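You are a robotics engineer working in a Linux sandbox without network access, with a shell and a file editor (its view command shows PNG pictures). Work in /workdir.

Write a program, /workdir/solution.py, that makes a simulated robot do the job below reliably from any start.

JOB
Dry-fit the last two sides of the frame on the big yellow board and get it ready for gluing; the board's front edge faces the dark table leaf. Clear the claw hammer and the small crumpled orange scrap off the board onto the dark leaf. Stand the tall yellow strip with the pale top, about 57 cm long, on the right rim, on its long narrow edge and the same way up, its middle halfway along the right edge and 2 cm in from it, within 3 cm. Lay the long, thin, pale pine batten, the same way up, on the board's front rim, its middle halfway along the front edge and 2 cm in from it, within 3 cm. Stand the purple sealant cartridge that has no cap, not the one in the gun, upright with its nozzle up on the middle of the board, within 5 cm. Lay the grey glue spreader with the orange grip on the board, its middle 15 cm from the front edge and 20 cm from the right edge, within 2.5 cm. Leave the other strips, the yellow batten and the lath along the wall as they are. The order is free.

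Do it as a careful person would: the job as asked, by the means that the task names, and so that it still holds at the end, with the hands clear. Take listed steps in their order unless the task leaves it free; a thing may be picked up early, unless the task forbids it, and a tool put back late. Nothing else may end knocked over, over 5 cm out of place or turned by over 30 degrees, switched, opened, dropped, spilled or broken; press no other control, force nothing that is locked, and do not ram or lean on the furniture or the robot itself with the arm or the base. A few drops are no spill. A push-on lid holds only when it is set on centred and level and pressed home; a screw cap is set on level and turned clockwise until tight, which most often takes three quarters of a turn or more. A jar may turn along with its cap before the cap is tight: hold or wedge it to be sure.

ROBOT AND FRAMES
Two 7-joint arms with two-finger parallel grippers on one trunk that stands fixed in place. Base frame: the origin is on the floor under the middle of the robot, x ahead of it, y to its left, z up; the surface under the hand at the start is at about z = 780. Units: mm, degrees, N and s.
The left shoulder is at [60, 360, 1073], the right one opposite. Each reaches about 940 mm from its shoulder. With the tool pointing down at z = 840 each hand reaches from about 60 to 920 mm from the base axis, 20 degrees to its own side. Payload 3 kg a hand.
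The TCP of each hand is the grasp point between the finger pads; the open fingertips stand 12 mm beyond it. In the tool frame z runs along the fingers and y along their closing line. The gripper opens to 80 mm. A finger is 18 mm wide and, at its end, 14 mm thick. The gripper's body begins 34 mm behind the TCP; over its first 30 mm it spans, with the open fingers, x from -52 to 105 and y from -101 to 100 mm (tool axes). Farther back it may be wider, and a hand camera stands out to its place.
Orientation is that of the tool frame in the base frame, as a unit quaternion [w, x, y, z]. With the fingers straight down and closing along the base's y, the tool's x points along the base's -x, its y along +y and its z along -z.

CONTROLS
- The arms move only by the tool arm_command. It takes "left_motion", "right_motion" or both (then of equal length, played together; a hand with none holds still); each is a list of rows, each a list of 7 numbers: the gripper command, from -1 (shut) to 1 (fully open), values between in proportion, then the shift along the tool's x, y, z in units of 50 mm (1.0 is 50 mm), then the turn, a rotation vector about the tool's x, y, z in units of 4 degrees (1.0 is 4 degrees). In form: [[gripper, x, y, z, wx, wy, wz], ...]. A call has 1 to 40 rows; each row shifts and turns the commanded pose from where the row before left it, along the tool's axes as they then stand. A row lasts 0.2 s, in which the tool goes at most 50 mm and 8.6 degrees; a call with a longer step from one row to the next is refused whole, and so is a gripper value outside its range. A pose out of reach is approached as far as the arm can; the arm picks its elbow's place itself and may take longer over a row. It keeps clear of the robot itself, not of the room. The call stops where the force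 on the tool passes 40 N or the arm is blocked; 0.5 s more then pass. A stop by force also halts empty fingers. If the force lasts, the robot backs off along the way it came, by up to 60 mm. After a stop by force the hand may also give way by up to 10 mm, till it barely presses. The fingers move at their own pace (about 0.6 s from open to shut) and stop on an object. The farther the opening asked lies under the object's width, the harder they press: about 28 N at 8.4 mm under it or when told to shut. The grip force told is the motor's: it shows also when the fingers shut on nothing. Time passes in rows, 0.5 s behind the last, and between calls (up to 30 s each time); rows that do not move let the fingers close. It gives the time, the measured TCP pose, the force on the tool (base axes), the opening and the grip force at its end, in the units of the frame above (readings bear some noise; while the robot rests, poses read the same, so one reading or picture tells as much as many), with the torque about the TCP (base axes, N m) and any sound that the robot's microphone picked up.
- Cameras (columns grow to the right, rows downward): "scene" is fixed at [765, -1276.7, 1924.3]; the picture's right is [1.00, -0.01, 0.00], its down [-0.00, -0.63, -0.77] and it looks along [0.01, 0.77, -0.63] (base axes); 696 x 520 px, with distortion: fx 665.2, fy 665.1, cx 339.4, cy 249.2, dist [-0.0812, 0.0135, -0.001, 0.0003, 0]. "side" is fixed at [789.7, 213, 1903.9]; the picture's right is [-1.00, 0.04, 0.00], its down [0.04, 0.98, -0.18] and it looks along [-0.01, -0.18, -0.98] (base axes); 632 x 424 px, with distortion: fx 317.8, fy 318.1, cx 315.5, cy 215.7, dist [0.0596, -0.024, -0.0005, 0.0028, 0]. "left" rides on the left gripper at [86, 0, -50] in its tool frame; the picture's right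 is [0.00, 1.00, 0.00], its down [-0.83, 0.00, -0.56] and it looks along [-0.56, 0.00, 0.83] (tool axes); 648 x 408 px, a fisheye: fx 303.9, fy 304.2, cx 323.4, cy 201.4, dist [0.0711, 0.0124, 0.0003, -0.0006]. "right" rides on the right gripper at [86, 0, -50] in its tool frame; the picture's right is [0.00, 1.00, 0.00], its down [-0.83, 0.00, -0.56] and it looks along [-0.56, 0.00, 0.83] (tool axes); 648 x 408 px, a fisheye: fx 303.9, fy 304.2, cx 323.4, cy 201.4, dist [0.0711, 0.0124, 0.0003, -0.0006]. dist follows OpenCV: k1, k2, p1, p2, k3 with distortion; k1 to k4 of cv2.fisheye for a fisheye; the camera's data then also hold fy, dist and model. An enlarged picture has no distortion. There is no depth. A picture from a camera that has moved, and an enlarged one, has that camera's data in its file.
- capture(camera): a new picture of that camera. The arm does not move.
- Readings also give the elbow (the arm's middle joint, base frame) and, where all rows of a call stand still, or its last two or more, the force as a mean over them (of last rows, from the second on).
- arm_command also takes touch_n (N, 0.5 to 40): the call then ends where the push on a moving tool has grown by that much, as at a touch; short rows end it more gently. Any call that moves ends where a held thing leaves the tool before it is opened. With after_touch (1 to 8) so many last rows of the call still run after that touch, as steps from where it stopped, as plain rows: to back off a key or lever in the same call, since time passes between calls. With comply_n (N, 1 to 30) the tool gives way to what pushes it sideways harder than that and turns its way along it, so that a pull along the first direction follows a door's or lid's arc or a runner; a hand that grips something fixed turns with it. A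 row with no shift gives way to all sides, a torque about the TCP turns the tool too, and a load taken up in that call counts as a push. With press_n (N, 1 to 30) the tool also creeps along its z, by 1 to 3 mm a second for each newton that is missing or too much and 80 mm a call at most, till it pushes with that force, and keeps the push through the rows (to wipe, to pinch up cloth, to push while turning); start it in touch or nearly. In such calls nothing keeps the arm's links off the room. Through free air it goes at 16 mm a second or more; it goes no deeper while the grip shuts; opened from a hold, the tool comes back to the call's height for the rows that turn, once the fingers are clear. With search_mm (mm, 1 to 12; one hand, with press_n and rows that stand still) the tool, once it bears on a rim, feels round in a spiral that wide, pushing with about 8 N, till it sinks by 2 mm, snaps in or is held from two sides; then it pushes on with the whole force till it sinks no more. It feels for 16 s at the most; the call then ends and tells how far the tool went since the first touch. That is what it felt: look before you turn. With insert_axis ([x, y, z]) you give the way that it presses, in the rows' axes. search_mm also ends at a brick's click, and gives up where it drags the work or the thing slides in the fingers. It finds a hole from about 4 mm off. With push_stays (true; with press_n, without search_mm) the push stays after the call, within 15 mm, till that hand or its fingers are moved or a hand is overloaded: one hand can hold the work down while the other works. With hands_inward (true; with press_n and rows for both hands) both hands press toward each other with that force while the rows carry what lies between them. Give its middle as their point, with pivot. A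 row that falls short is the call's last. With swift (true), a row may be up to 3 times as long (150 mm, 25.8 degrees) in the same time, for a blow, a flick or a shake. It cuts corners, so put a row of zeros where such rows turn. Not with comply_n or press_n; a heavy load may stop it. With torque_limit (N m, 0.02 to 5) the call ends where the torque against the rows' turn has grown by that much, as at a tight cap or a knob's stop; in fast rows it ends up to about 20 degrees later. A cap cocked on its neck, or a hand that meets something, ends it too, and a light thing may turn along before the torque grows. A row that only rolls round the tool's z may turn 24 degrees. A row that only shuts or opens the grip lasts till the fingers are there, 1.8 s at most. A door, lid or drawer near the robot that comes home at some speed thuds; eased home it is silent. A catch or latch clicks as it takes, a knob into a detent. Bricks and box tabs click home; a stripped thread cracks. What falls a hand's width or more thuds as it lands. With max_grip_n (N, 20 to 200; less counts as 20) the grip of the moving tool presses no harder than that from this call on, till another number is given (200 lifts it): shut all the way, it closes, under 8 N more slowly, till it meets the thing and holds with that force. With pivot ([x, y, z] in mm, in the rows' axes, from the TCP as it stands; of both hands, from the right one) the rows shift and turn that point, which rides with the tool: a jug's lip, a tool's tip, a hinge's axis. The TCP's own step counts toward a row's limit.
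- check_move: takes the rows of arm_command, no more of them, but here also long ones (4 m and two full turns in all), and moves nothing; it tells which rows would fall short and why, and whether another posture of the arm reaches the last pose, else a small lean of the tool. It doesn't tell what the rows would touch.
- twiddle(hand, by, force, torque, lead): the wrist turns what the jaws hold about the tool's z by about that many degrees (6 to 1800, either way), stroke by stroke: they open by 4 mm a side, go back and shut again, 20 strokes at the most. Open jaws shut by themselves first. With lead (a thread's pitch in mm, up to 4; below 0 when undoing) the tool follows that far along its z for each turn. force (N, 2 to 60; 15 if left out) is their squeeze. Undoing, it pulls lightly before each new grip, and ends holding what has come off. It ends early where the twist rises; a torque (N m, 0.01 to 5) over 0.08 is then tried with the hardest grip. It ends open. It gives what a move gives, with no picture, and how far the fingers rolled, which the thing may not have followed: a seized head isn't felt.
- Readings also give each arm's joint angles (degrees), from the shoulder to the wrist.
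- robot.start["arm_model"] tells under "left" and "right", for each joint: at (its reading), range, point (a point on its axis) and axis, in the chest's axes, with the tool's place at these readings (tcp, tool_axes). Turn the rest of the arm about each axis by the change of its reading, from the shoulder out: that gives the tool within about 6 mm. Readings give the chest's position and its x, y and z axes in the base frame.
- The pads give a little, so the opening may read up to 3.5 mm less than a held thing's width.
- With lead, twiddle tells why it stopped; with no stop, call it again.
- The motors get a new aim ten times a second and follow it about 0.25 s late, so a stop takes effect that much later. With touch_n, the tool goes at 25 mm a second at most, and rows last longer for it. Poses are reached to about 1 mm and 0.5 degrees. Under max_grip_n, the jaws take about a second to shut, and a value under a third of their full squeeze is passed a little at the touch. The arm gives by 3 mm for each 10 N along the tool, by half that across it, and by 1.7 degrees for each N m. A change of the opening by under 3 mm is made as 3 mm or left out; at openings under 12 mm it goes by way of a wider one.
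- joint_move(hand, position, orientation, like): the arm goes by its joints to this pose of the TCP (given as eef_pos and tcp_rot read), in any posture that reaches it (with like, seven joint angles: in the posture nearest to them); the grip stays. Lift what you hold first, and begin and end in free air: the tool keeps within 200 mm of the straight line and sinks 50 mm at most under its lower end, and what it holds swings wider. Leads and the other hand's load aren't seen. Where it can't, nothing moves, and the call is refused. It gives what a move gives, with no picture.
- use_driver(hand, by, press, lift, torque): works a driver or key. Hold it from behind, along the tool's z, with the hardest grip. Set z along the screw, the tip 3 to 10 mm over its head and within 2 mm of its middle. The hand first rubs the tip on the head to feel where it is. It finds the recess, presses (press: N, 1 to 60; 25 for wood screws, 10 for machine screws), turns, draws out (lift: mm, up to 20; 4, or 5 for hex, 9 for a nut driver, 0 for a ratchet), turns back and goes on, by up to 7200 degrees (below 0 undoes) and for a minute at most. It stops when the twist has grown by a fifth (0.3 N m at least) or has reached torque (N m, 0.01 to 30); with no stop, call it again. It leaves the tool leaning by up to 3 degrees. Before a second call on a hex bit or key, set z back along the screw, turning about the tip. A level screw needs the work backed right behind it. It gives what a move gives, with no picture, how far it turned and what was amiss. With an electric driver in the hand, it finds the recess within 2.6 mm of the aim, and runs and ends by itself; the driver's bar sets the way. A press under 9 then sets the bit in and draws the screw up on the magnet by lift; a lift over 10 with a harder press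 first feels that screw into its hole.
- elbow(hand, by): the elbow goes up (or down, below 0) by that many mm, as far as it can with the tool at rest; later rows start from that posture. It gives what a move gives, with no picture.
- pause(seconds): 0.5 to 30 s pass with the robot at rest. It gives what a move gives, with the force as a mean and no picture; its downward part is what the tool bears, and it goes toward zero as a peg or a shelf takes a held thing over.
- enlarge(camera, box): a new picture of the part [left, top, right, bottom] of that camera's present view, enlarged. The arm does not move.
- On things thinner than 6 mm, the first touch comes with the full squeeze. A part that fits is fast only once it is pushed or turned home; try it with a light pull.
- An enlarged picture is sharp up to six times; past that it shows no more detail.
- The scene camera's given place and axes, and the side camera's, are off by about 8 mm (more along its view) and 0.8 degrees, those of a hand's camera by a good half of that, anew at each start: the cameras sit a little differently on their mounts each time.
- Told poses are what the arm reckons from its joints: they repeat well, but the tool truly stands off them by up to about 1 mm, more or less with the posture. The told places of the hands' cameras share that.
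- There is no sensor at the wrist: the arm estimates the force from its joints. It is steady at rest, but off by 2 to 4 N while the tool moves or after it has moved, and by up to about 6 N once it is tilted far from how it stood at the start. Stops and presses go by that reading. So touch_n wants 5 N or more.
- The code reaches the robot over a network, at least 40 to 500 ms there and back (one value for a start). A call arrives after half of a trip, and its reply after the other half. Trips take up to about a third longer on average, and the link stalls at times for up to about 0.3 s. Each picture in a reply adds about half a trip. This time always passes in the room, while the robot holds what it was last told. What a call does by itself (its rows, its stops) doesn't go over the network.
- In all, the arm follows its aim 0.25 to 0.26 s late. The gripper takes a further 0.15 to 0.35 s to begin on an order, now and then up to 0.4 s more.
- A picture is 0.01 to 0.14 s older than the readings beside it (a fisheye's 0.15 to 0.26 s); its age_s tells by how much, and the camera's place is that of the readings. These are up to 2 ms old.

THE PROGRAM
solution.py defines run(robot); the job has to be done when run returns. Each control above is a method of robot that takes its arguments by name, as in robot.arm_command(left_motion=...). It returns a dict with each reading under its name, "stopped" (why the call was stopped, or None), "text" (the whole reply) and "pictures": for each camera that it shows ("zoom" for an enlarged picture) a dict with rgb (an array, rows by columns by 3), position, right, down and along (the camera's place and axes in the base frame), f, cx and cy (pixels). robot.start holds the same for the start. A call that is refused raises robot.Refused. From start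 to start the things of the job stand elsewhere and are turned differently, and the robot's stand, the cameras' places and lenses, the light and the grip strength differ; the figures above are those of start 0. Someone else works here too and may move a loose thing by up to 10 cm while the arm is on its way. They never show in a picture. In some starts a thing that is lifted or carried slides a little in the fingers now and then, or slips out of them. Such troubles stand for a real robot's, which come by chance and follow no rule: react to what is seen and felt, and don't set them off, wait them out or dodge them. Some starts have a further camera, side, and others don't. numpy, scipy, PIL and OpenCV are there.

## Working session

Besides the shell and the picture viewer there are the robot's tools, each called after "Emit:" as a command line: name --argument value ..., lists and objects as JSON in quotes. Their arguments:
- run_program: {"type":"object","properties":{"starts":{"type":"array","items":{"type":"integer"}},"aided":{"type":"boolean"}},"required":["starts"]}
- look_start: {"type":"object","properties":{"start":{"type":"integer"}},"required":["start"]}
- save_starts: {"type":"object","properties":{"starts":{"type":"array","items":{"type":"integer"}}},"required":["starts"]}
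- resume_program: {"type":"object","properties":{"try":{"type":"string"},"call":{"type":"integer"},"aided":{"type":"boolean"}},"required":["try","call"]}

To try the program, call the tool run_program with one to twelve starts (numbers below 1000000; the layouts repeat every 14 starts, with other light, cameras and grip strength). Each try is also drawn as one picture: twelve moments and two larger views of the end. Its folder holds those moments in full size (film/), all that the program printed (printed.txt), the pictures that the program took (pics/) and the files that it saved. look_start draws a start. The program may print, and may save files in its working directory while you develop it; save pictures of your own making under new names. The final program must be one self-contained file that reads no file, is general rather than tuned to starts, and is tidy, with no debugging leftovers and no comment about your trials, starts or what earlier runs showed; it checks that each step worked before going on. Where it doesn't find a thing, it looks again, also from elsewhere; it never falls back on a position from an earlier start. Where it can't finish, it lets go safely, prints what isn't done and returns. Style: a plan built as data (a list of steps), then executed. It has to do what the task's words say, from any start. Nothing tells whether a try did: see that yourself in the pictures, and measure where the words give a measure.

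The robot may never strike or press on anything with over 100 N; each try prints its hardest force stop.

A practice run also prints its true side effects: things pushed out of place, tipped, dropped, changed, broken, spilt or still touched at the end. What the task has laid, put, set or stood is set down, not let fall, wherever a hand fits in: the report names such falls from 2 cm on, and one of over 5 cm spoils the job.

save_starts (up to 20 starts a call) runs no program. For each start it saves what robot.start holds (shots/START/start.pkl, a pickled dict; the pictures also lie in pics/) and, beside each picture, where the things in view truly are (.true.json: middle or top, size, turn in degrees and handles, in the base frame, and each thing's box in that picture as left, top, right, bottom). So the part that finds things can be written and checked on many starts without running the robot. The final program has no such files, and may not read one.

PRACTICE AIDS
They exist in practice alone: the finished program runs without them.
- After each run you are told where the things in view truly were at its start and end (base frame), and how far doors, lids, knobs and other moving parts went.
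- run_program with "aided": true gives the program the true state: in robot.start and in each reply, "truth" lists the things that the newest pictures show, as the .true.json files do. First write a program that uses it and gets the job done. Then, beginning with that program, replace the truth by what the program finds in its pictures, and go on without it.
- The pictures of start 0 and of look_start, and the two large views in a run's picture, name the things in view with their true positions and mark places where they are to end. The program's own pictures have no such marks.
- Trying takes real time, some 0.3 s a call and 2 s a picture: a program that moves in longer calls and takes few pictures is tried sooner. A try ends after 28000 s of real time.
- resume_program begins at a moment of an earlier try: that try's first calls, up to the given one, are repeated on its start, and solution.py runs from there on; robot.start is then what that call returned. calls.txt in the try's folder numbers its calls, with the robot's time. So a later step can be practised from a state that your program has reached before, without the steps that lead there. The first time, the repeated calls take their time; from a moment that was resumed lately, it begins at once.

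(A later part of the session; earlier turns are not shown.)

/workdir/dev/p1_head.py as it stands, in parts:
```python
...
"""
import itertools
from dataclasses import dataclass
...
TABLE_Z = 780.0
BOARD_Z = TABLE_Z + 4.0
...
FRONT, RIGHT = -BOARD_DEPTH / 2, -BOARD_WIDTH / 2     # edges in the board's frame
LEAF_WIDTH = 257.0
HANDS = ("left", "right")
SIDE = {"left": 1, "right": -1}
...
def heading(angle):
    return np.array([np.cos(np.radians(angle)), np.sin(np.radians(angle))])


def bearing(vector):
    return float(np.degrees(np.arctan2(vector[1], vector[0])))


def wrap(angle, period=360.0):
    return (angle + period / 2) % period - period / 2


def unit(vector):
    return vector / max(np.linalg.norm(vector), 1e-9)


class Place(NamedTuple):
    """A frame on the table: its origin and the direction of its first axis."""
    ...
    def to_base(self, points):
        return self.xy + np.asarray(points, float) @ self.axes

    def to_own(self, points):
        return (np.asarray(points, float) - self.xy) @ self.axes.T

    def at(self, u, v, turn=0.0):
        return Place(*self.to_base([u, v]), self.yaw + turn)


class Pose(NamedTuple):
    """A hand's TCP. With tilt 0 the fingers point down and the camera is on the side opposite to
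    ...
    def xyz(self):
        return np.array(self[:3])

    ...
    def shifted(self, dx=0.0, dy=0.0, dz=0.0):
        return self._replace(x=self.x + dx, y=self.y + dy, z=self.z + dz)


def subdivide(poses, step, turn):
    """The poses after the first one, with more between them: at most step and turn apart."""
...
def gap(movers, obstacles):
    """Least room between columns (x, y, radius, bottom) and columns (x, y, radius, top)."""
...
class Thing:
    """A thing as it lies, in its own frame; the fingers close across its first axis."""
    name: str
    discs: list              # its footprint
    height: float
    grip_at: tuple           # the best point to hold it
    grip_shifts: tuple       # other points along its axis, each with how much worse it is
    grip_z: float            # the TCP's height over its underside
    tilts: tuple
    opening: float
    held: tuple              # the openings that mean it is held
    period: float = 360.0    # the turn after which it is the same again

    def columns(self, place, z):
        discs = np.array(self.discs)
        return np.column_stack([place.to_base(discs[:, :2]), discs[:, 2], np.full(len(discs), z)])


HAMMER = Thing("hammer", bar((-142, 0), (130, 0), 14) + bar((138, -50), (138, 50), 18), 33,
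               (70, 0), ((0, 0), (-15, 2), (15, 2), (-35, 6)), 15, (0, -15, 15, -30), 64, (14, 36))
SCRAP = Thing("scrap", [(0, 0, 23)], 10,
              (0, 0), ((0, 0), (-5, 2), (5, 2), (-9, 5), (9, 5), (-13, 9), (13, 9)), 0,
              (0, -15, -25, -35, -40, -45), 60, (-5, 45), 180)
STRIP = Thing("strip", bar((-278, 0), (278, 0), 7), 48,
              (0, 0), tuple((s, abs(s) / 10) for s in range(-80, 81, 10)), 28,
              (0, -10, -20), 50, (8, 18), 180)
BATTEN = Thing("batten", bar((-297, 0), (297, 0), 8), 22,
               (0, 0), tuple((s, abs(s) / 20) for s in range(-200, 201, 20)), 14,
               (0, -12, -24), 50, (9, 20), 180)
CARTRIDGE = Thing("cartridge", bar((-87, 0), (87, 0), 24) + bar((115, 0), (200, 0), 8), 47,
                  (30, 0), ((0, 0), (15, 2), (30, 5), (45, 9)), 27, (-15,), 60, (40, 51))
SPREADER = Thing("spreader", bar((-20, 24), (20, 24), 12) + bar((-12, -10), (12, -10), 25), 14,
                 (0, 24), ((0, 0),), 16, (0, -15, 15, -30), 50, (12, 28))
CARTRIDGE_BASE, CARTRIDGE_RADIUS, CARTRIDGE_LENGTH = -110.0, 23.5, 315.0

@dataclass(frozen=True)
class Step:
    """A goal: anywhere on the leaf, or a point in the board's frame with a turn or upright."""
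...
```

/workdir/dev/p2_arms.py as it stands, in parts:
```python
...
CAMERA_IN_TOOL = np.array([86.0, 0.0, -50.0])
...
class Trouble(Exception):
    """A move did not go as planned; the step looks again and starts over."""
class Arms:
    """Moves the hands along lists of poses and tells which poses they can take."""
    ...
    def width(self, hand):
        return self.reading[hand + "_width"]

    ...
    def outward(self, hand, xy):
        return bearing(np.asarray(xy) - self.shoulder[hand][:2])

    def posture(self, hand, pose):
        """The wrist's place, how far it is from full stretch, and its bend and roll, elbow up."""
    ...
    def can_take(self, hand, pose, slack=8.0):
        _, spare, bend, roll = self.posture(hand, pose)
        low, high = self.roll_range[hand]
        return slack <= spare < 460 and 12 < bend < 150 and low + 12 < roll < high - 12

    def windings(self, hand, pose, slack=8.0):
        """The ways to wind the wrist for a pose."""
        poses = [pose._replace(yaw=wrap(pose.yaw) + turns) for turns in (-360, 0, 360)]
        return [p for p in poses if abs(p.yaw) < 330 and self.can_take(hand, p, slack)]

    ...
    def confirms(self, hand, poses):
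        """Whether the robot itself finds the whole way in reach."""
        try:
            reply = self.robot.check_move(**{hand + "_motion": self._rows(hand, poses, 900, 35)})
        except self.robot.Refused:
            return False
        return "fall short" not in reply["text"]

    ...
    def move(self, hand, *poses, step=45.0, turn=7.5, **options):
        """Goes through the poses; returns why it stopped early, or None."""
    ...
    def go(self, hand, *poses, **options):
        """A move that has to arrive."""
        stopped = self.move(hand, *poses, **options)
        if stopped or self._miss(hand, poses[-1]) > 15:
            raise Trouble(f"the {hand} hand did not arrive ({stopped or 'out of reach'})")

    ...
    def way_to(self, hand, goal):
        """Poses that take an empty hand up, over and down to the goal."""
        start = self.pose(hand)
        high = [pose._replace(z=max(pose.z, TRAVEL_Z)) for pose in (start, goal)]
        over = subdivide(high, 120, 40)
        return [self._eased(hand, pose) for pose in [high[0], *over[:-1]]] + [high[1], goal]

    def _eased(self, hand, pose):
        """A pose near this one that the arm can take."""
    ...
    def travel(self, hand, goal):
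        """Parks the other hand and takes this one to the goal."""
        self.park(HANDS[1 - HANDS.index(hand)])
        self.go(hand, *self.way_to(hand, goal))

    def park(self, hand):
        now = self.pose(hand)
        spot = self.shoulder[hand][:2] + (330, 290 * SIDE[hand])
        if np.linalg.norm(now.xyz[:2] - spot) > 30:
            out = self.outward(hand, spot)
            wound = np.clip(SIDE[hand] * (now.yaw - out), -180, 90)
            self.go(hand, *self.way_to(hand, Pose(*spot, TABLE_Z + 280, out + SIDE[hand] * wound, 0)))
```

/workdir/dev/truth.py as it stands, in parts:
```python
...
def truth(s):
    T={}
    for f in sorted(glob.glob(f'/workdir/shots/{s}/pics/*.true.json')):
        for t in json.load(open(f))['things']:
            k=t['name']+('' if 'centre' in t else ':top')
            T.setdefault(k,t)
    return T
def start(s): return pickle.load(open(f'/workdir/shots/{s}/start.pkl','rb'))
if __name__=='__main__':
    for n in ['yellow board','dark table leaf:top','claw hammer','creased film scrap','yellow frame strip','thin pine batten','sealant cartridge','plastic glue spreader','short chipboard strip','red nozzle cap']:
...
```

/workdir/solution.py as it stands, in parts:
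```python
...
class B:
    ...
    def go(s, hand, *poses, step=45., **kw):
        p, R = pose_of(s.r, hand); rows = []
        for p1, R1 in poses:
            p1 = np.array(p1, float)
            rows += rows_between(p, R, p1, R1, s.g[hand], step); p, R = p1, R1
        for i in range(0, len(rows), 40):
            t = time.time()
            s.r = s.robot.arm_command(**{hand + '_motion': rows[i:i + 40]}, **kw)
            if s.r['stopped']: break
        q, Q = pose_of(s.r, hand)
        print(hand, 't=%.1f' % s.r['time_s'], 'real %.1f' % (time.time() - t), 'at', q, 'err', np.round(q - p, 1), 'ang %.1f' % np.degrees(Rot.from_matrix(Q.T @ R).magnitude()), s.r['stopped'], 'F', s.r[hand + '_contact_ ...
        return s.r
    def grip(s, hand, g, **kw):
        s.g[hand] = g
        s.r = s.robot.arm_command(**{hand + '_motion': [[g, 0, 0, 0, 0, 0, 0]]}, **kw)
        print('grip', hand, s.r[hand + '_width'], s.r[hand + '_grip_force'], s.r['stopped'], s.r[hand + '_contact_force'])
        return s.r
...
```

```bash
cd /workdir; python3 - <<'E'
s=open('dev/p1_head.py').read()
i=s.index('@dataclass(frozen=True)\nclass Step')
s=s[:i]+'''# ---------------------------------------------------------------- the plan

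class OnLeaf(NamedTuple):
    """Anywhere on the dark leaf, best at this y of the base frame."""
    y: float


class OnBoard(NamedTuple):
    """With its middle at a point of the board's frame; turn None leaves the direction free."""
    u: float
    v: float
    turn: float
    within: float


class Upright(NamedTuple):
    """Standing on its base at a point of the board's frame."""
    u: float
    v: float
    within: float


class Step(NamedTuple):
    text: str
    thing: Thing
    goal: tuple


BETWEEN_HANDS = OnLeaf(0)
PLAN = [
    Step("clear the hammer onto the leaf", HAMMER, OnLeaf(560)),
    Step("take the strip out of the way", STRIP, BETWEEN_HANDS),
    Step("clear the scrap onto the leaf", SCRAP, OnLeaf(800)),
    Step("lay the batten on the front rim", BATTEN, OnBoard(FRONT + 22, 0, 90, 15)),
    Step("take the cartridge out of the way", CARTRIDGE, BETWEEN_HANDS),
    Step("stand the strip on the right rim", STRIP, OnBoard(0, RIGHT + 26, 0, 14)),
    Step("lay the spreader on the board", SPREADER, OnBoard(FRONT + 150, RIGHT + 200, None, 12)),
    Step("stand the cartridge on the middle of the board", CARTRIDGE, Upright(0, 0, 35)),
]
'''
s=s.replace('''    Step("take the cartridge out of the way", CARTRIDGE, BETWEEN_HANDS),
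    Step("stand the strip on the right rim", STRIP, OnBoard(0, RIGHT + 26, 0, 14)),
    Step("lay the spreader on the board", SPREADER, OnBoard(FRONT + 150, RIGHT + 200, None, 12)),
''','''    Step("lay the spreader on the board", SPREADER, OnBoard(FRONT + 150, RIGHT + 200, None, 12)),
    Step("take the cartridge out of the way", CARTRIDGE, BETWEEN_HANDS),
    Step("stand the strip on the right rim", STRIP, OnBoard(0, RIGHT + 26, 0, 14)),
''')
open('dev/p1_head.py','w').write(s)
E
cat > dev/p4_plan.py <<'E'


# ---------------------------------------------------------------- choosing a carry

class Grip(NamedTuple):
    shift: float       # along the thing from its best point
    turn: float        # of the hand against the thing
    tilt: float


class Carry(NamedTuple):
    hand: str
    pick: Pose
    route: list        # from the lifted thing to above its goal
    put: Pose
    away: list         # of the open hand afterwards
    target: Place
    upright: bool


class Bench:
    """What is known of the board, the leaf and the things, and the carries that this allows."""

    def __init__(self, arms, board, leaf_edge):
        self.arms, self.board, self.leaf_edge = arms, board, leaf_edge
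        self.places = {}
        self.standing = None

    def support(self, xy):
        u, v = self.board.to_own(xy)
        return BOARD_Z if abs(u) < -FRONT and abs(v) < -RIGHT else TABLE_Z

    def on_leaf(self, thing, place, margin):
        columns = thing.columns(place, 0)
        u = self.board.to_own(columns[:, :2])[:, 0] - (self.leaf_edge - LEAF_WIDTH / 2)
        return (np.abs(u) + columns[:, 2]).max() < LEAF_WIDTH / 2 - margin

    def meets(self, thing, place, goal):
        if isinstance(goal, OnLeaf):
            return self.on_leaf(thing, place, 3)
        if isinstance(goal, Upright):
            return False
        aligned = goal.turn is None or abs(wrap(place.yaw - self.board.yaw - goal.turn, 180)) < 2.5
        return aligned and np.linalg.norm(place.xy - self.board.to_base(goal[:2])) < goal.within

    def obstacles(self, but=None):
        columns = [thing.columns(place, self.support(place.xy) + thing.height)
                   for thing, place in self.places.items() if thing is not but]
        if self.standing is not None:
            columns.append([[*self.standing, CARTRIDGE_RADIUS + 15, BOARD_Z + CARTRIDGE_LENGTH]])
        return np.vstack(columns) if columns else np.zeros((0, 4))

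    def beyond(self, columns):
        """How far columns reach out of the free room: over the board or in front of it."""
        (u, v), radius = self.board.to_own(columns[:, :2]).T, columns[:, 2]
        beside = np.minimum(np.abs(v) + radius + RIGHT + 5, np.maximum(u + radius - FRONT + 25, RIGHT - 170 - v))
        beside = np.where(columns[:, 3] > TABLE_Z + 115, 0, beside)
        return max(beside.max(), (u + radius + FRONT).max(), (190 - columns[:, 0]).max(), 0)

    def hand_at(self, thing, place, grip):
        xy = place.to_base(np.add(thing.grip_at, (grip.shift, 0)))
        cosine, sine = heading(abs(grip.tilt))
        height = max(thing.grip_z, 12 * cosine + 8 * sine + 1.5)
        return Pose(*xy, self.support(place.xy) + height, place.yaw + grip.turn, grip.tilt)

    def targets(self, thing, goal, hand):
        """Places that would meet the goal, each with how much worse it is than the best."""
        if isinstance(goal, Upright):
            middle = self.board.to_base(goal[:2])
            out = self.arms.outward(hand, middle)
            return [(Place(*(middle - back * heading(out)), out - SIDE[hand] * aside), abs(aside - 45) / 5)
                    for aside in (45, 55, 35) for back in (140, 190)]
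        if isinstance(goal, OnBoard):
            turns = range(0, 360, 30) if goal.turn is None else (goal.turn, goal.turn + 180)
            return [(self.board.at(goal.u, goal.v, turn), 0) for turn in turns]
        turns = range(0, 360, 45) if thing in (SCRAP, SPREADER) else (90, 270)
        level = self.board.to_own((self.board.x, goal.y))[1]
        spots = [(self.board.at(self.leaf_edge - LEAF_WIDTH / 2 + du, level + dv, turn), abs(du) / 25 + abs(dv) / 30)
                 for du in (0, -40, 40, -70, 70) for dv in (0, -60, 60, -130, 130, -250, 250) for turn in turns]
        others = self.obstacles(thing)
        return [(place, cost) for place, cost in spots
                if self.on_leaf(thing, place, 15) and gap(thing.columns(place, TABLE_Z), others) > 45]

    def picks(self, thing, hand):
        """The grips that the hand can take where the thing lies: (cost, grip, pose)."""
        place, others, now = self.places[thing], self.obstacles(thing), self.arms.pose(hand)
        found = []
        for (shift, cost), turn, tilt in itertools.product(thing.grip_shifts, (0, 180), thing.tilts):
            grip = Grip(shift, turn, tilt * (-1 if thing is CARTRIDGE and turn else 1))
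            for pose in self.arms.windings(hand, self.hand_at(thing, place, grip), 0):
                room = gap(self.arms.columns(hand, pose, thing.opening), others)
                spare = self.arms.posture(hand, pose)[1]
                if room > -6:
                    found.append((cost + abs(tilt) / 8 + max(0, 8 - room) + max(0, 15 - spare) * 0.6
                                  + abs(pose.yaw - now.yaw) / 200, grip, pose))
        return found

    def choose(self, thing, goal):
        """The best carry of a thing from where it lies to the goal, or None."""
        upright, options = isinstance(goal, Upright), []
        for hand in HANDS:
            targets = self.targets(thing, goal, hand)
            for (cost, grip, pick), (target, worse) in itertools.product(self.picks(thing, hand), targets):
                if not (upright and grip.turn):
                    put = self.hand_at(thing, target, grip)
                    swing = abs(wrap(put.yaw - pick.yaw))
                    options.append((cost + worse + swing / 90, hand, grip, pick, target, put))
        options.sort(key=lambda option: option[0])
        others = self.obstacles(thing)
        for lifts in ((20, 32, 44), (70, 125)):
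            tried = 0
            for _, hand, grip, pick, target, put in options:
                for put in self.arms.windings(hand, put):
                    if gap(self.arms.columns(hand, put, thing.opening), others) < 3 and not upright:
                        continue
                    tried += 1
                    carry = self.carry(thing, goal, hand, grip, pick, target, put, lifts)
                    if carry and self.arms.confirms(hand, self.rehearsal(carry)):
                        return carry
                if tried > 25:
                    break
        return None

    def rehearsal(self, carry):
        above = carry.pick.shifted(dz=60)
        return [*self.arms.way_to(carry.hand, above)[-2:], carry.pick, *carry.route, carry.put, *carry.away]

    def carry(self, thing, goal, hand, grip, pick, target, put, lifts):
        """The lowest clear route between two poses of the hand that holds the thing."""
        others, rest = self.obstacles(thing), self.support(self.places[thing].xy)

        def load(pose):
            frame = Place(pose.x, pose.y, pose.yaw - grip.turn)
            return thing.columns(frame.at(-thing.grip_at[0] - grip.shift, -thing.grip_at[1]), pose.z - pick.z + rest)

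        def clear(route):
            ends = [load(route[0]), load(route[-1])]
            room = min(8, *(gap(end, others) - 1 for end in ends))
            reach = max(self.beyond(end) for end in ends) + 1
            fine = subdivide(route, 35, 7)
            return (all(self.beyond(load(pose)) <= reach and gap(load(pose), others) >= room for pose in fine)
                    and all(self.arms.can_take(hand, pose, 0)
                            and gap(self.arms.columns(hand, pose, 40), others) > 0 for pose in fine))

        inward = unit(self.board.xy - pick.xyz[:2]) * (6 if self.beyond(load(pick)) > 0 else 0)
        for lift in lifts:
            z = pick.z - rest + BOARD_Z + lift
            first, last = pick.shifted(*inward)._replace(z=z), put._replace(z=z)
            for between in self.detours(first, last):
                route = [first, *between, last]
                if not clear(route):
                    continue
                if isinstance(goal, Upright):
                    return self.raising(goal, hand, grip, pick, route)
                return Carry(hand, pick, route, put, [put.shifted(dz=70)], target, False)
        return None

    def detours(self, first, last):
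        """Lists of poses to go by: none, or by a lane along the board's front or over the board."""
        yield []
        (u0, v0), (u1, v1) = self.board.to_own([first[:2], last[:2]])
        for u in (FRONT - 90, FRONT - 150, FRONT - 30, FRONT + 120):
            for vs in ([v0], [v1], [np.clip(v0, -200, 200)], [v0, v1], [np.clip(v0, -200, 200), v1]):
                for share in (0, 1):
                    yaws = [(first.yaw, last.yaw)[share], last.yaw]
                    yield [Pose(*self.board.to_base((u, v)), first.z, yaw, first.tilt) for v, yaw in zip(vs, yaws)]

    def raising(self, goal, hand, grip, pick, route):
        """Ends a route by swinging the cartridge upright, its base kept low over the board."""
        lying, below = route[-1], CARTRIDGE.grip_at[0] + grip.shift - CARTRIDGE_BASE
        ahead = heading(lying.yaw)
        spot = self.board.to_base(goal[:2]) - (CARTRIDGE.grip_z - CARTRIDGE_RADIUS) * ahead
        swing = []
        for angle in range(15, 91, 15):
            cosine, sine = heading(angle)
            xy = lying.xyz[:2] + (spot - lying.xyz[:2]) * angle / 90
            z = BOARD_Z + 22 + below * sine + CARTRIDGE.grip_z * cosine
            swing.append(Pose(*xy, z, lying.yaw, grip.tilt + angle))
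        put = swing[-1].shifted(dz=-22)
        away = [put.shifted(*(-60 * ahead), 12), put.shifted(*(-170 * ahead), 60)]
        others = self.obstacles(CARTRIDGE)
        if all(self.arms.can_take(hand, pose) and gap(self.arms.columns(hand, pose, 80), others) > 5
               for pose in [*swing, put, *away]):
            return Carry(hand, pick, route + swing, put, away, self.board.at(goal.u, goal.v), True)
        return None
E
cat > dev/p5_job.py <<'E'


# ---------------------------------------------------------------- doing the job

class Job:
    TRIES = 7

    def __init__(self, robot):
        self.arms = Arms(robot)
        self.eyes = Eyes(robot)
        self.bench = None

    def view(self, hand, xy, yaws, height=400.0):
        """Takes the hand's camera over a point, as near as it gets, and a picture from there."""
        out = self.arms.outward(hand, xy)
        now = self.arms.pose(hand)
        for back, yaw in itertools.product((0, 40, 80, 130, 190, 260, -40, -80, -130), yaws):
            camera = np.array([*(np.asarray(xy) - back * heading(out)), TABLE_Z + height])
            pose = Pose(0, 0, 0, yaw, -30)
            pose = pose.shifted(*(camera - pose.rotation @ CAMERA_IN_TOOL))
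            poses = self.arms.windings(hand, pose, 15)
            if poses:
                self.arms.grip(hand, 80) if self.arms.opening[hand] < 80 else None
                self.arms.travel(hand, min(poses, key=lambda p: abs(p.yaw - now.yaw)))
                return self.eyes.picture(hand)
        raise Trouble("no view of that place")

    def survey(self):
        board = self.eyes.rough_board()
        pictures = []
        for hand, views in (("left", [((-200, -200), 0, 330), ((0, 80), 180, 470)]),
                            ("right", [((-200, -330), 0, 330), ((0, -300), 180, 470)])):
            for point, turn, height in views:
                pictures.append(self.view(hand, board.to_base(point), [board.yaw + turn], height))
        self.bench = Bench(self.arms, *self.eyes.fit_board(board, pictures))
        for thing in (HAMMER, STRIP, BATTEN, CARTRIDGE, SPREADER, SCRAP):
            place = self.eyes.find(thing, pictures, self.bench)
            if place:
                self.bench.places[thing] = place

    def locate(self, thing, hand=None):
        place = self.bench.places[thing]
        hand = hand or min(HANDS, key=lambda h: np.linalg.norm(place.xy - self.arms.shoulder[h][:2]))
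        now = self.arms.pose(hand).yaw
        yaws = sorted(range(0, 360, 45), key=lambda yaw: abs(wrap(yaw - now)))
        picture = self.view(hand, place.xy, yaws, 440 if thing in (STRIP, BATTEN) else 300)
        self.bench.places[thing] = self.eyes.find(thing, [picture], self.bench)
        return self.bench.places[thing]

    def do(self, step):
        thing, goal = step.thing, step.goal
        for _ in range(self.TRIES):
            if self.bench.meets(thing, self.bench.places[thing], goal):
                return True
            carry = self.bench.choose(thing, goal) or self.bench.choose(thing, BETWEEN_HANDS)
            print("  carry", thing.name, carry and (carry.hand, np.round(carry.pick), len(carry.route), np.round(carry.route[0].z - carry.pick.z), np.round(carry.put)))
            if not carry:
                return False
            try:
                if not self.pick_up(thing, carry):
                    continue
                self.bring(thing, carry)
                if carry.upright:
                    self.eyes.picture(carry.hand); self.eyes.picture("scene")
                    self.arms.park(carry.hand)
                    if self.eyes.standing([self.eyes.picture("scene")]):
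                        return True
            except Trouble as trouble:
                print("  trouble:", trouble)
                self.let_go(carry.hand)
            self.locate(thing, carry.hand)
        return False

    def pick_up(self, thing, carry):
        arms, hand, pick = self.arms, carry.hand, carry.pick
        arms.travel(hand, arms._eased(hand, pick.shifted(dz=100)))
        seen = self.eyes.find(thing, [self.eyes.picture(hand)], self.bench)
        before, self.bench.places[thing] = self.bench.places[thing], seen
        if np.linalg.norm(seen.xy - before.xy) > 5:
            print("  moved")
            return False
        arms.grip(hand, thing.opening)
        arms.go(hand, pick.shifted(dz=min(thing.height + 5, 35)))
        stopped = arms.move(hand, pick, touch_n=8)
        print("  down", stopped, np.round(arms.pose(hand).xyz - pick.xyz, 1))
        if arms.pose(hand).z > pick.z + 5:
            raise Trouble("the fingers met something")
        arms.grip(hand, 0)
        print("  width", arms.width(hand), arms.reading[hand + "_grip_force"])
        if not thing.held[0] < arms.width(hand) < thing.held[1]:
            raise Trouble("missed")
        return True

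    def bring(self, thing, carry):
        arms, hand = self.arms, carry.hand
        arms.go(hand, carry.route[0], step=12)
        r = self.arms.robot.pause(seconds=0.5); print("  load", r[hand + "_contact_force"], r[hand + "_ft_torque"], r[hand + "_width"])
        arms.go(hand, *carry.route[1:], carry.put.shifted(dz=14), step=30, turn=5)
        stopped = arms.move(hand, carry.put.shifted(dz=0 if thing is SCRAP else -8), touch_n=7)
        print("  put", stopped, np.round(arms.pose(hand).xyz - carry.put.xyz, 1), arms.width(hand), arms.reading[hand + "_contact_force"])
        arms.grip(hand, 80 if carry.upright else min(arms.width(hand) + 24, 80))
        self.bench.places[thing] = carry.target
        arms.go(hand, *carry.away, step=25)

    def let_go(self, hand):
        self.arms.grip(hand, 70)
        self.arms.move(hand, self.arms.pose(hand).shifted(dz=70))


def run(robot):
    job = Job(robot)
    job.survey()
    for step in PLAN:
        print(step.text, job.arms.reading["time_s"])
        print("  done" if job.do(step) else "  NOT DONE")
    for hand in HANDS:
        job.arms.park(hand)
    job.eyes.close()
E
cat > dev/p3_aided.py <<'E'

import pickle
NAMES = {'hammer': 'claw hammer', 'scrap': 'creased film scrap', 'strip': 'yellow frame strip', 'batten': 'thin pine batten', 'cartridge': 'sealant cartridge', 'spreader': 'plastic glue spreader'}
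LAST = {}
def TRACE(arms, hand):
    r = arms.reading
    msg = ''
    for t in r.get('truth', []):
        if t['name'] in NAMES.values():
            s = (t['centre'], t.get('yaw'), t.get('tilt'))
            o = LAST.get(t['name'])
            if o and (np.abs(np.subtract(o[0], s[0])).max() > 1.5 or (s[1] is not None and (abs(wrap(o[1] - s[1])) > 1 or abs(o[2] - s[2]) > 0))):
                msg += ' [%s %s %s %s]' % (t['name'].split()[-1], [int(v) for v in s[0]], s[1], s[2])
            LAST[t['name']] = s
    if msg or r['stopped']:
        print('    t=%.1f' % r['time_s'], hand, np.round(arms.pose(hand)).astype(int).tolist(), 'w', arms.width(hand), r['stopped'] or '', msg)
class Eyes:
    def __init__(self, robot):
        self.robot = robot; self.T = {}; self.log = []; self.note(robot.start); self.nozzle = 176
        self.pics = [dict(p, camera=c, truth=dict(self.T)) for c, p in robot.start['pictures'].items()]
    def note(self, r):
        for t in r['truth']: self.T[t['name'] + ('' if 'centre' in t else ':top')] = t
    def picture(self, cam):
        r = self.robot.capture(camera=cam); self.note(r)
        self.pics.append(dict(r['pictures'][cam], camera=cam, truth=dict(self.T), index=len(self.pics)))
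        return self.pics[-1]
    def rough_board(self):
        t = self.T['yellow board:top']; return Place(*t['top'][:2], t['yaw'] + 90)
    def fit_board(self, board, pictures):
        return board, -315.
    def standing(self, pictures):
        return self.T['sealant cartridge']['tilt'] < 5
    def find(self, thing, pictures, bench):
        t = self.T[NAMES[thing.name]]; c = np.array(t['centre'][:2]); near = bench.places.get(thing)
        self.log.append((thing.name, [p['index'] for p in pictures], {k.name: tuple(v) for k, v in bench.places.items()}))
        if thing is SCRAP:
            k = np.array(t['own_corners'])[:, :2]; return Place(*c, bearing(k[3] - k[0] + k[2] - k[1]))
        if thing is CARTRIDGE:
            yaw = t['yaw'] - 90
            if near and abs(wrap(yaw - near.yaw)) > 90: yaw += 180
            return Place(*(c - 47.5 * heading(yaw)), yaw)
        return Place(*c, t['yaw'])
    def close(self):
        pickle.dump((self.pics, self.log), open('data.pkl', 'wb'))
E
cat > dev/mk_aided.sh <<'E'
cd /workdir; cat dev/p1_head.py dev/p2_arms.py dev/p3_aided.py dev/p4_plan.py dev/p5_job.py > solution.py
E
sh dev/mk_aided.sh
cat > dev/fake.py <<'E'
# kinematic stand-in for the robot, to try the planner off line
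import sys, time; sys.path.insert(0,'/workdir/dev')
from truth import *
exec(open('/workdir/dev/p1_head.py').read()+open('/workdir/dev/p2_arms.py').read()+open('/workdir/dev/p3_aided.py').read()+open('/workdir/dev/p4_plan.py').read())
def setup(s):
    class R:
        start=start(s); Refused=KeyError
        def check_move(self,**k): 
            n=len(list(k.values())[0]); 
            if n>40: print('TOO MANY ROWS',n)
            return {'text':'ok'}
    R.start['truth']=list(truth(s).values())
    r=R(); A=Arms(r); E=Eyes(r); b=Bench(A,E.rough_board(),-315.)
    for th in (HAMMER, STRIP, BATTEN, CARTRIDGE, SPREADER, SCRAP): b.places[th]=E.find(th,[],b)
    return b
if __name__=='__main__':
  for s in map(int,sys.argv[1:]):
    b=setup(s); print('start',s,b.board)
    for st in PLAN:
        for i in range(3):
            if b.meets(st.thing,b.places[st.thing],st.goal): break
            t=time.time(); c=b.choose(st.thing,st.goal); relay=c is None
            c=c or b.choose(st.thing,BETWEEN_HANDS)
            I=lambda p:np.round(p).astype(int).tolist()
            print('  ',st.thing.name,'relay' if relay else '',c and (c.hand,I(c.pick),len(c.route),int(c.route[0].z-c.pick.z),I(c.put), 'off',int(np.linalg.norm(c.pick.xyz[:2]-b.places[st.thing].xy))),'%.1fs'%(time.time()-t))
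            if not c: break
            b.places[st.thing]=c.target
            if c.upright: break
E
python3 dev/fake.py 0 1 4 7 11
```

```text
start 0 Place(x=822.0, y=161.0, yaw=0.0)
   hammer  ('left', [689, 13, 799, 51, 0], 3, 32, [378, 630, 795, -90, 0], 'off', 70) 0.4s
   strip  ('left', [829, 209, 812, -4, 0], 3, 20, [338, 20, 808, -90, 0], 'off', 20) 0.3s
   scrap  ('left', [895, 160, 800, -160, -35], 3, 44, [379, 800, 796, 180, -35], 'off', 0) 1.2s
   batten  ('right', [785, -84, 798, 23, 0], 2, 20, [582, 81, 798, 90, 0], 'off', 80) 0.7s
   spreader  ('right', [487, -223, 796, 85, 0], 2, 36, [734, -40, 800, 90, 0], 'off', 24) 0.1s
   cartridge  ('right', [822, -274, 807, -4, 15], 2, 36, [418, -30, 807, 90, 15], 'off', 30) 0.1s
   strip  ('right', [338, 0, 808, 90, 0], 2, 74, [822, -214, 812, 0, 0], 'off', 0) 4.1s
   cartridge  ('left', [418, -30, 807, -90, -15], 8, 36, [820, 164, 924, -60, 75], 'off', 30) 0.1s
start 1 Place(x=873.0, y=160.0, yaw=0.0)
   hammer  ('left', [739, 13, 799, 51, 0], 3, 32, [430, 630, 795, -90, 0], 'off', 70) 0.3s
   strip  ('left', [889, 209, 812, -184, -20], 3, 20, [430, 10, 808, 90, -20], 'off', 10) 0.2s
   scrap relay None 0.2s
   batten  ('right', [799, -100, 798, 23, 0], 2, 20, [634, 40, 798, 90, 0], 'off', 120) 0.1s
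   spreader  ('right', [560, -214, 796, 15, 0], 3, 24, [762, -64, 800, 0, 0], 'off', 24) 0.1s
   cartridge relay None 0.1s
   strip relay ('right', [430, 0, 808, 90, 0], 2, 24, [430, 0, 808, 90, 0], 'off', 0) 1.0s
   strip relay ('right', [430, 0, 808, 90, 0], 2, 24, [430, 0, 808, 90, 0], 'off', 0) 0.9s
   strip relay ('right', [430, 0, 808, 90, 0], 2, 24, [430, 0, 808, 90, 0], 'off', 0) 1.0s
   cartridge relay None 0.1s
start 4 Place(x=773.0, y=160.0, yaw=0.0)
   hammer  ('left', [639, 13, 800, 51, -30], 4, 20, [330, 490, 796, 90, -30], 'off', 70) 3.7s
   strip  ('left', [799, 208, 812, -4, 0], 4, 20, [330, 0, 808, -90, 0], 'off', 0) 0.4s
   scrap  ('left', [845, 160, 799, -160, -15], 3, 44, [330, 800, 795, 180, -15], 'off', 0) 0.9s
   batten  ('right', [791, -61, 798, 23, 0], 2, 20, [534, 140, 798, 90, 0], 'off', 19) 0.2s
   spreader  ('left', [435, -308, 796, -52, 0], 3, 36, [641, -52, 800, -60, 0], 'off', 24) 0.1s
   cartridge relay None 0.1s
   strip relay ('left', [330, 0, 808, -90, 0], 2, 24, [330, 0, 808, -90, 0], 'off', 0) 0.9s
   strip relay ('left', [330, 0, 808, -90, 0], 2, 24, [330, 0, 808, -90, 0], 'off', 0) 0.7s
   strip relay ('left', [330, 0, 808, -90, 0], 2, 24, [330, 0, 808, -90, 0], 'off', 0) 0.9s
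   cartridge  ('right', [772, -274, 807, 176, -15], 8, 24, [772, 157, 924, 81, 75], 'off', 30) 0.0s
start 7 Place(x=872.0, y=261.0, yaw=0.0)
   hammer  ('left', [739, 113, 799, 51, 0], 3, 32, [428, 630, 795, -90, 0], 'off', 70) 0.3s
   strip  ('left', [899, 308, 812, -184, -20], 2, 32, [388, 0, 808, 90, -20], 'off', 0) 0.4s
   scrap  ('left', [945, 260, 800, -160, -45], 3, 44, [429, 800, 796, 135, -45], 'off', 0) 1.0s
   batten  ('right', [762, -16, 798, 23, 0], 2, 20, [632, 101, 798, 90, 0], 'off', 159) 0.1s
   spreader  ('left', [471, -304, 796, -113, 0], 3, 36, [740, 72, 800, -120, 0], 'off', 23) 0.1s
   cartridge  ('right', [872, -174, 807, -4, 15], 2, 36, [468, -30, 807, 90, 15], 'off', 30) 0.1s
   strip  ('right', [388, 0, 808, 90, -20], 2, 129, [872, -114, 812, 180, -20], 'off', 0) 4.2s
   cartridge  ('left', [468, -30, 807, -90, -15], 9, 36, [870, 264, 924, -52, 75], 'off', 30) 0.1s
start 11 Place(x=772.0, y=261.0, yaw=0.0)
   hammer  ('left', [639, 113, 800, 51, -30], 4, 20, [328, 490, 796, 90, -30], 'off', 70) 3.2s
   strip  ('left', [799, 308, 812, -4, 0], 4, 20, [288, 0, 808, -90, 0], 'off', 0) 0.2s
   scrap  ('left', [845, 260, 798, 20, 0], 3, 20, [329, 800, 794, 0, 0], 'off', 0) 0.5s
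   batten  ('left', [772, 31, 798, 23, 0], 2, 20, [532, 221, 798, 90, 0], 'off', 39) 0.2s
   spreader  ('right', [434, -58, 796, -44, 0], 2, 36, [672, 81, 800, -30, 0], 'off', 24) 0.1s
   cartridge  ('right', [772, -174, 807, 176, -15], 3, 24, [368, 30, 807, 90, -15], 'off', 30) 0.1s
   strip  ('right', [288, 0, 808, 90, 0], 2, 74, [772, -114, 812, 0, 0], 'off', 0) 3.9s
   cartridge relay ('right', [368, 30, 807, 90, -15], 2, 24, [328, 30, 807, 90, -15], 'off', 30) 0.1s
   cartridge relay ('right', [328, 30, 807, 90, -15], 2, 24, [328, 30, 807, 90, -15], 'off', 30) 0.1s
   cartridge relay ('right', [328, 30, 807, 90, -15], 2, 24, [328, 30, 807, 90, -15], 'off', 30) 0.1s
```

```bash
cd /workdir; python3 - <<'E'
s=open('dev/p1_head.py').read()
i=s.index('class Step(NamedTuple)')
s=s[:i]+'''class Relay(NamedTuple):
    """A free spot from which one hand can take the thing on to its goal."""
    goal: tuple
    board_too: bool = True


class Step(NamedTuple):
    text: str
    thing: Thing
    goal: tuple


BOARD_MIDDLE = Upright(0, 0, 35)
PLAN = [
    Step("clear the hammer onto the leaf", HAMMER, OnLeaf(230)),
    Step("take the cartridge away from the right rim", CARTRIDGE, Relay(BOARD_MIDDLE, board_too=False)),
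    Step("stand the strip on the right rim", STRIP, OnBoard(0, RIGHT + 26, 0, 14)),
    Step("clear the scrap onto the leaf", SCRAP, OnLeaf(620)),
    Step("lay the batten on the front rim", BATTEN, OnBoard(FRONT + 22, 0, 90, 15)),
    Step("lay the spreader on the board", SPREADER, OnBoard(FRONT + 150, RIGHT + 200, None, 12)),
    Step("stand the cartridge on the middle of the board", CARTRIDGE, BOARD_MIDDLE),
]
'''
s=s.replace('''    period: float = 360.0    # the turn after which it is the same again
''','''    period: float = 360.0    # the turn after which it is the same again
    skews: tuple = (0,)      # how far the hand may be turned against it
''').replace('''60, (-5, 45), 180)''','''60, (-5, 45), 180, (0, -15, 15, -30, 30, -45, 45, -65, 65, 90))''')
open('dev/p1_head.py','w').write(s)

s=open('dev/p4_plan.py').read()
s=s.replace('''    shift: float       # along the thing from its best point
''','''    point: tuple       # in the thing's frame
''')
s=s.replace('''        if isinstance(goal, Upright):
            return False
''','''        if isinstance(goal, Relay):
            return self.on_leaf(thing, place, 3) and self.can_finish(thing, place, goal.goal)
        if isinstance(goal, Upright):
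            return False
''')
s=s.replace("xy = place.to_base(np.add(thing.grip_at, (grip.shift, 0)))","xy = place.to_base(grip.point)")
a=s.index("        turns = range(0, 360, 45) if thing in"); b=s.index("    def rehearsal")
s=s[:a]+'''        middle = self.board.to_own((self.board.x, goal.y if isinstance(goal, OnLeaf) else -80))[1]
        turns = range(0, 360, 45) if thing in (SCRAP, SPREADER) else (90, 270)
        spots = [(self.board.at(self.leaf_edge - LEAF_WIDTH / 2 + du, middle + dv, turn), abs(du) / 25 + abs(dv) / 30)
                 for du in (0, -40, 40, -70, 70) for dv in (0, -60, 60, -130, 130, -250, 250, 400) for turn in turns]
        spots = [(place, cost) for place, cost in spots if self.on_leaf(thing, place, 15)]
        if isinstance(goal, Relay) and goal.board_too:
            spots = [(place, cost + 8) for place, cost in spots]
            spots += [(self.board.at(u, middle + dv, turn + flip), abs(u + 100) / 40 + abs(dv - 80) / 40)
                      for u in (-60, -100, -140) for dv in range(20, 261, 40)
                      for turn in (0, 12, 24, -15) for flip in (0, 180)]
        others = self.obstacles(thing)
        return [(place, cost) for place, cost in spots if gap(thing.columns(place, TABLE_Z), others) > 40]

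    def picks(self, thing, place, hand):
        """The grips that the hand can take on the thing at that place: (cost, grip, pose)."""
        others, now = self.obstacles(thing), self.arms.pose(hand)
        for (shift, cost), skew, flip, tilt in itertools.product(thing.grip_shifts, thing.skews, (0, 180), thing.tilts):
            grip = Grip(thing.grip_at + shift * heading(skew), skew + flip,
                        -tilt if thing is CARTRIDGE and flip else tilt)
            for pose in self.arms.windings(hand, self.hand_at(thing, place, grip), 0):
                room = gap(self.arms.columns(hand, pose, thing.opening), others)
                spare = self.arms.posture(hand, pose)[1]
                if room > -6:
                    yield (cost + abs(tilt) / 8 + abs(skew) / 8 + max(0, 8 - room) + max(0, 15 - spare) * 0.6
                           + abs(pose.yaw - now.yaw) / 200), grip, pose

    def can_finish(self, thing, place, goal):
        """Whether one hand has a good grip for both that place and the goal."""
        for hand in HANDS:
            if isinstance(goal, Upright) and SIDE[hand] * self.board.to_base(goal[:2])[1] < 0:
                continue
            targets = self.targets(thing, goal, hand)
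            for cost, grip, _ in self.picks(thing, place, hand):
                if cost < 7 and not (isinstance(goal, Upright) and grip.turn) and any(
                        self.arms.windings(hand, self.hand_at(thing, target, grip)) for target, _ in targets):
                    return True
        return False

    def choose(self, thing, goal):
        """The best carry of a thing from where it lies to the goal, or None."""
        upright, options = isinstance(goal, Upright), []
        for hand in HANDS:
            picks = self.picks(thing, self.places[thing], hand)
            for (cost, grip, pick), (target, worse) in itertools.product(picks, self.targets(thing, goal, hand)):
                if not (upright and grip.turn):
                    swing = abs(wrap(target.yaw + grip.turn - pick.yaw))
                    options.append((cost + worse + swing / 90, hand, grip, pick, target))
        options.sort(key=lambda option: option[0])
        others = self.obstacles(thing)
        useful = functools.cache(lambda place: not isinstance(goal, Relay) or self.can_finish(thing, place, goal.goal))
        for lifts in ((20, 32, 44), (70, 125)):
            tried = 0
            for _, hand, grip, pick, target in options:
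                for put in self.arms.windings(hand, self.hand_at(thing, target, grip)):
                    if (upright or gap(self.arms.columns(hand, put, thing.opening), others) > 3) and useful(target):
                        tried += 1
                        carry = self.carry(thing, goal, hand, grip, pick, target, put, lifts)
                        if carry and self.arms.confirms(hand, self.rehearsal(carry)):
                            return carry
                if tried > 25:
                    break
        return None

'''+s[b:]
s=s.replace("frame.at(-thing.grip_at[0] - grip.shift, -thing.grip_at[1])","frame.at(*-grip.point)")
s=s.replace("CARTRIDGE.grip_at[0] + grip.shift - CARTRIDGE_BASE","grip.point[0] - CARTRIDGE_BASE")
open('dev/p4_plan.py','w').write(s)
s=open('dev/p1_head.py').read().replace("import itertools","import functools\nimport itertools"); open('dev/p1_head.py','w').write(s)
for f in ('dev/p5_job.py','dev/fake.py'):
    s=open(f).read().replace("thing, BETWEEN_HANDS","thing, Relay(goal)").replace("st.thing,BETWEEN_HANDS","st.thing,Relay(st.goal)"); open(f,'w').write(s)
E
python3 dev/fake.py 0 1 4 7 11 9
```

```text
start 0 Place(x=822.0, y=161.0, yaw=0.0)
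   hammer  ('right', [689, 13, 799, 51, 0], 3, 20, [378, 160, 795, 90, 0], 'off', 70) 0.1s
   cartridge relay ('right', [822, -274, 807, -4, 15], 2, 36, [692, 20, 811, 0, 15], 'off', 30) 3.9s
   cartridge  ('left', [692, 20, 811, -180, -15], 2, 20, [338, -110, 807, -90, -15], 'off', 30) 0.0s
   strip relay ('left', [829, 209, 812, -4, 0], 2, 20, [702, 16, 812, 12, 0], 'off', 20) 0.5s
   strip  ('right', [722, 20, 812, 12, 0], 2, 32, [822, -214, 812, 0, 0], 'off', 0) 0.3s
   scrap  ('left', [895, 160, 800, -160, -35], 2, 20, [378, 620, 796, 135, -35], 'off', 0) 0.9s
   batten  ('right', [785, -84, 798, 23, 0], 2, 20, [582, 81, 798, 90, 0], 'off', 80) 0.4s
   spreader  ('right', [487, -223, 796, -95, -30], 3, 36, [734, -40, 800, -90, -30], 'off', 24) 0.1s
   cartridge  ('left', [338, -110, 807, -90, -15], 8, 48, [820, 164, 924, -60, 75], 'off', 30) 0.2s
start 1 Place(x=873.0, y=160.0, yaw=0.0)
   hammer  ('right', [739, 13, 799, 51, 0], 3, 20, [430, 160, 795, 90, 0], 'off', 70) 0.1s
   cartridge  ('right', [872, -274, 807, -4, 15], 2, 36, [430, -110, 807, 90, 15], 'off', 30) 0.1s
   strip relay ('left', [889, 209, 812, -184, -20], 2, 20, [763, 18, 812, -168, -20], 'off', 10) 0.5s
   strip  ('right', [773, 20, 812, 192, -10], 2, 32, [873, -214, 812, 180, -10], 'off', 0) 0.2s
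   scrap  ('left', [936, 159, 800, -175, -45], 3, 20, [421, 622, 796, 165, -45], 'off', 8) 3.7s
   batten  ('right', [799, -100, 798, 23, 0], 2, 20, [634, 40, 798, 90, 0], 'off', 120) 0.1s
   spreader  ('right', [560, -214, 796, 195, 0], 3, 24, [762, -64, 800, 180, 0], 'off', 24) 0.0s
   cartridge  ('left', [430, -110, 807, -90, -15], 8, 48, [871, 163, 924, -59, 75], 'off', 30) 0.1s
start 4 Place(x=773.0, y=160.0, yaw=0.0)
   hammer  ('right', [639, 13, 799, 51, 0], 3, 20, [330, 160, 795, 90, 0], 'off', 70) 0.1s
   cartridge relay ('right', [772, -274, 807, -4, 15], 2, 36, [643, 20, 811, 0, 15], 'off', 30) 3.9s
   cartridge  ('left', [643, 20, 811, -180, -15], 2, 20, [330, -110, 807, -90, -15], 'off', 30) 0.1s
   strip relay ('left', [799, 208, 812, -4, 0], 2, 20, [673, 20, 812, 12, 0], 'off', 0) 0.5s
   strip  ('right', [673, 20, 812, 12, 0], 2, 32, [773, -214, 812, 0, 0], 'off', 0) 0.2s
   scrap  ('left', [845, 160, 799, -160, -15], 2, 20, [330, 620, 795, 135, -15], 'off', 0) 1.1s
   batten  ('right', [791, -61, 798, 23, 0], 2, 20, [534, 140, 798, 90, 0], 'off', 19) 0.2s
   spreader  ('left', [435, -308, 796, -52, 0], 4, 36, [641, -52, 800, -60, 0], 'off', 24) 0.1s
   cartridge  ('left', [330, -110, 807, -90, -15], 8, 48, [771, 163, 924, -61, 75], 'off', 30) 0.1s
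start 7 Place(x=872.0, y=261.0, yaw=0.0)
   hammer  ('left', [739, 113, 799, -129, 0], 3, 20, [428, 160, 795, -90, 0], 'off', 70) 0.1s
   cartridge  ('right', [872, -174, 807, -4, 15], 4, 36, [388, -170, 807, 90, 15], 'off', 30) 0.3s
   strip relay ('left', [899, 308, 812, -184, -20], 2, 20, [772, 60, 812, -156, -20], 'off', 0) 0.4s
   strip  ('right', [772, 60, 812, 204, -20], 2, 32, [872, -114, 812, 180, -20], 'off', 0) 0.2s
   scrap  ('left', [945, 260, 800, -175, -45], 2, 20, [428, 620, 796, 120, -45], 'off', 0) 2.1s
   batten  ('left', [817, 8, 800, -157, -24], 2, 20, [632, 161, 800, -90, -24], 'off', 100) 0.2s
   spreader  ('left', [471, -304, 796, -113, 0], 3, 36, [740, 72, 800, -120, 0], 'off', 23) 0.1s
   cartridge  ('left', [388, -170, 807, -90, -15], 9, 48, [870, 264, 924, -52, 75], 'off', 30) 0.2s
start 11 Place(x=772.0, y=261.0, yaw=0.0)
   hammer  ('right', [639, 113, 799, 51, 0], 3, 20, [328, 160, 795, 90, 0], 'off', 70) 0.1s
   cartridge relay ('right', [772, -174, 807, -4, 15], 2, 36, [643, 94, 811, 12, 15], 'off', 30) 3.1s
   cartridge  ('left', [643, 94, 811, -168, -15], 2, 20, [288, -110, 807, -90, -15], 'off', 30) 0.1s
   strip  ('left', [789, 309, 812, -184, -20], 2, 32, [762, -114, 812, -180, -20], 'off', 10) 0.3s
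   scrap  ('left', [845, 260, 799, -160, -15], 2, 20, [328, 620, 795, 135, -15], 'off', 0) 1.3s
   batten  ('left', [772, 31, 798, 23, 0], 2, 20, [532, 221, 798, 90, 0], 'off', 39) 0.2s
   spreader  ('right', [434, -58, 796, -44, 0], 2, 36, [672, 81, 800, -30, 0], 'off', 24) 0.1s
   cartridge  ('left', [288, -110, 807, -90, -15], 9, 48, [770, 264, 924, -53, 75], 'off', 30) 0.1s
start 9 Place(x=773.0, y=210.0, yaw=0.0)
   hammer  ('right', [639, 63, 799, 51, 0], 3, 20, [330, 160, 795, 90, 0], 'off', 70) 0.1s
   cartridge relay ('right', [772, -224, 807, -4, 15], 2, 36, [646, 8, 811, 24, 15], 'off', 30) 3.7s
   cartridge  ('left', [646, 8, 811, -156, -15], 2, 20, [330, -110, 807, -90, -15], 'off', 30) 0.1s
   strip  ('left', [719, 264, 812, -184, -10], 2, 32, [693, -164, 812, -180, -10], 'off', 79) 0.3s
   scrap  ('left', [845, 210, 799, -159, -15], 2, 20, [330, 620, 795, 135, -15], 'off', 0) 1.2s
   batten  ('right', [772, -19, 798, 23, 0], 2, 20, [534, 170, 798, 90, 0], 'off', 39) 0.1s
   spreader  ('left', [476, -272, 796, -67, 0], 4, 36, [686, 9, 800, -90, 0], 'off', 23) 0.3s
   cartridge  ('left', [330, -110, 807, -90, -15], 9, 48, [771, 213, 924, -57, 75], 'off', 30) 0.1s
```

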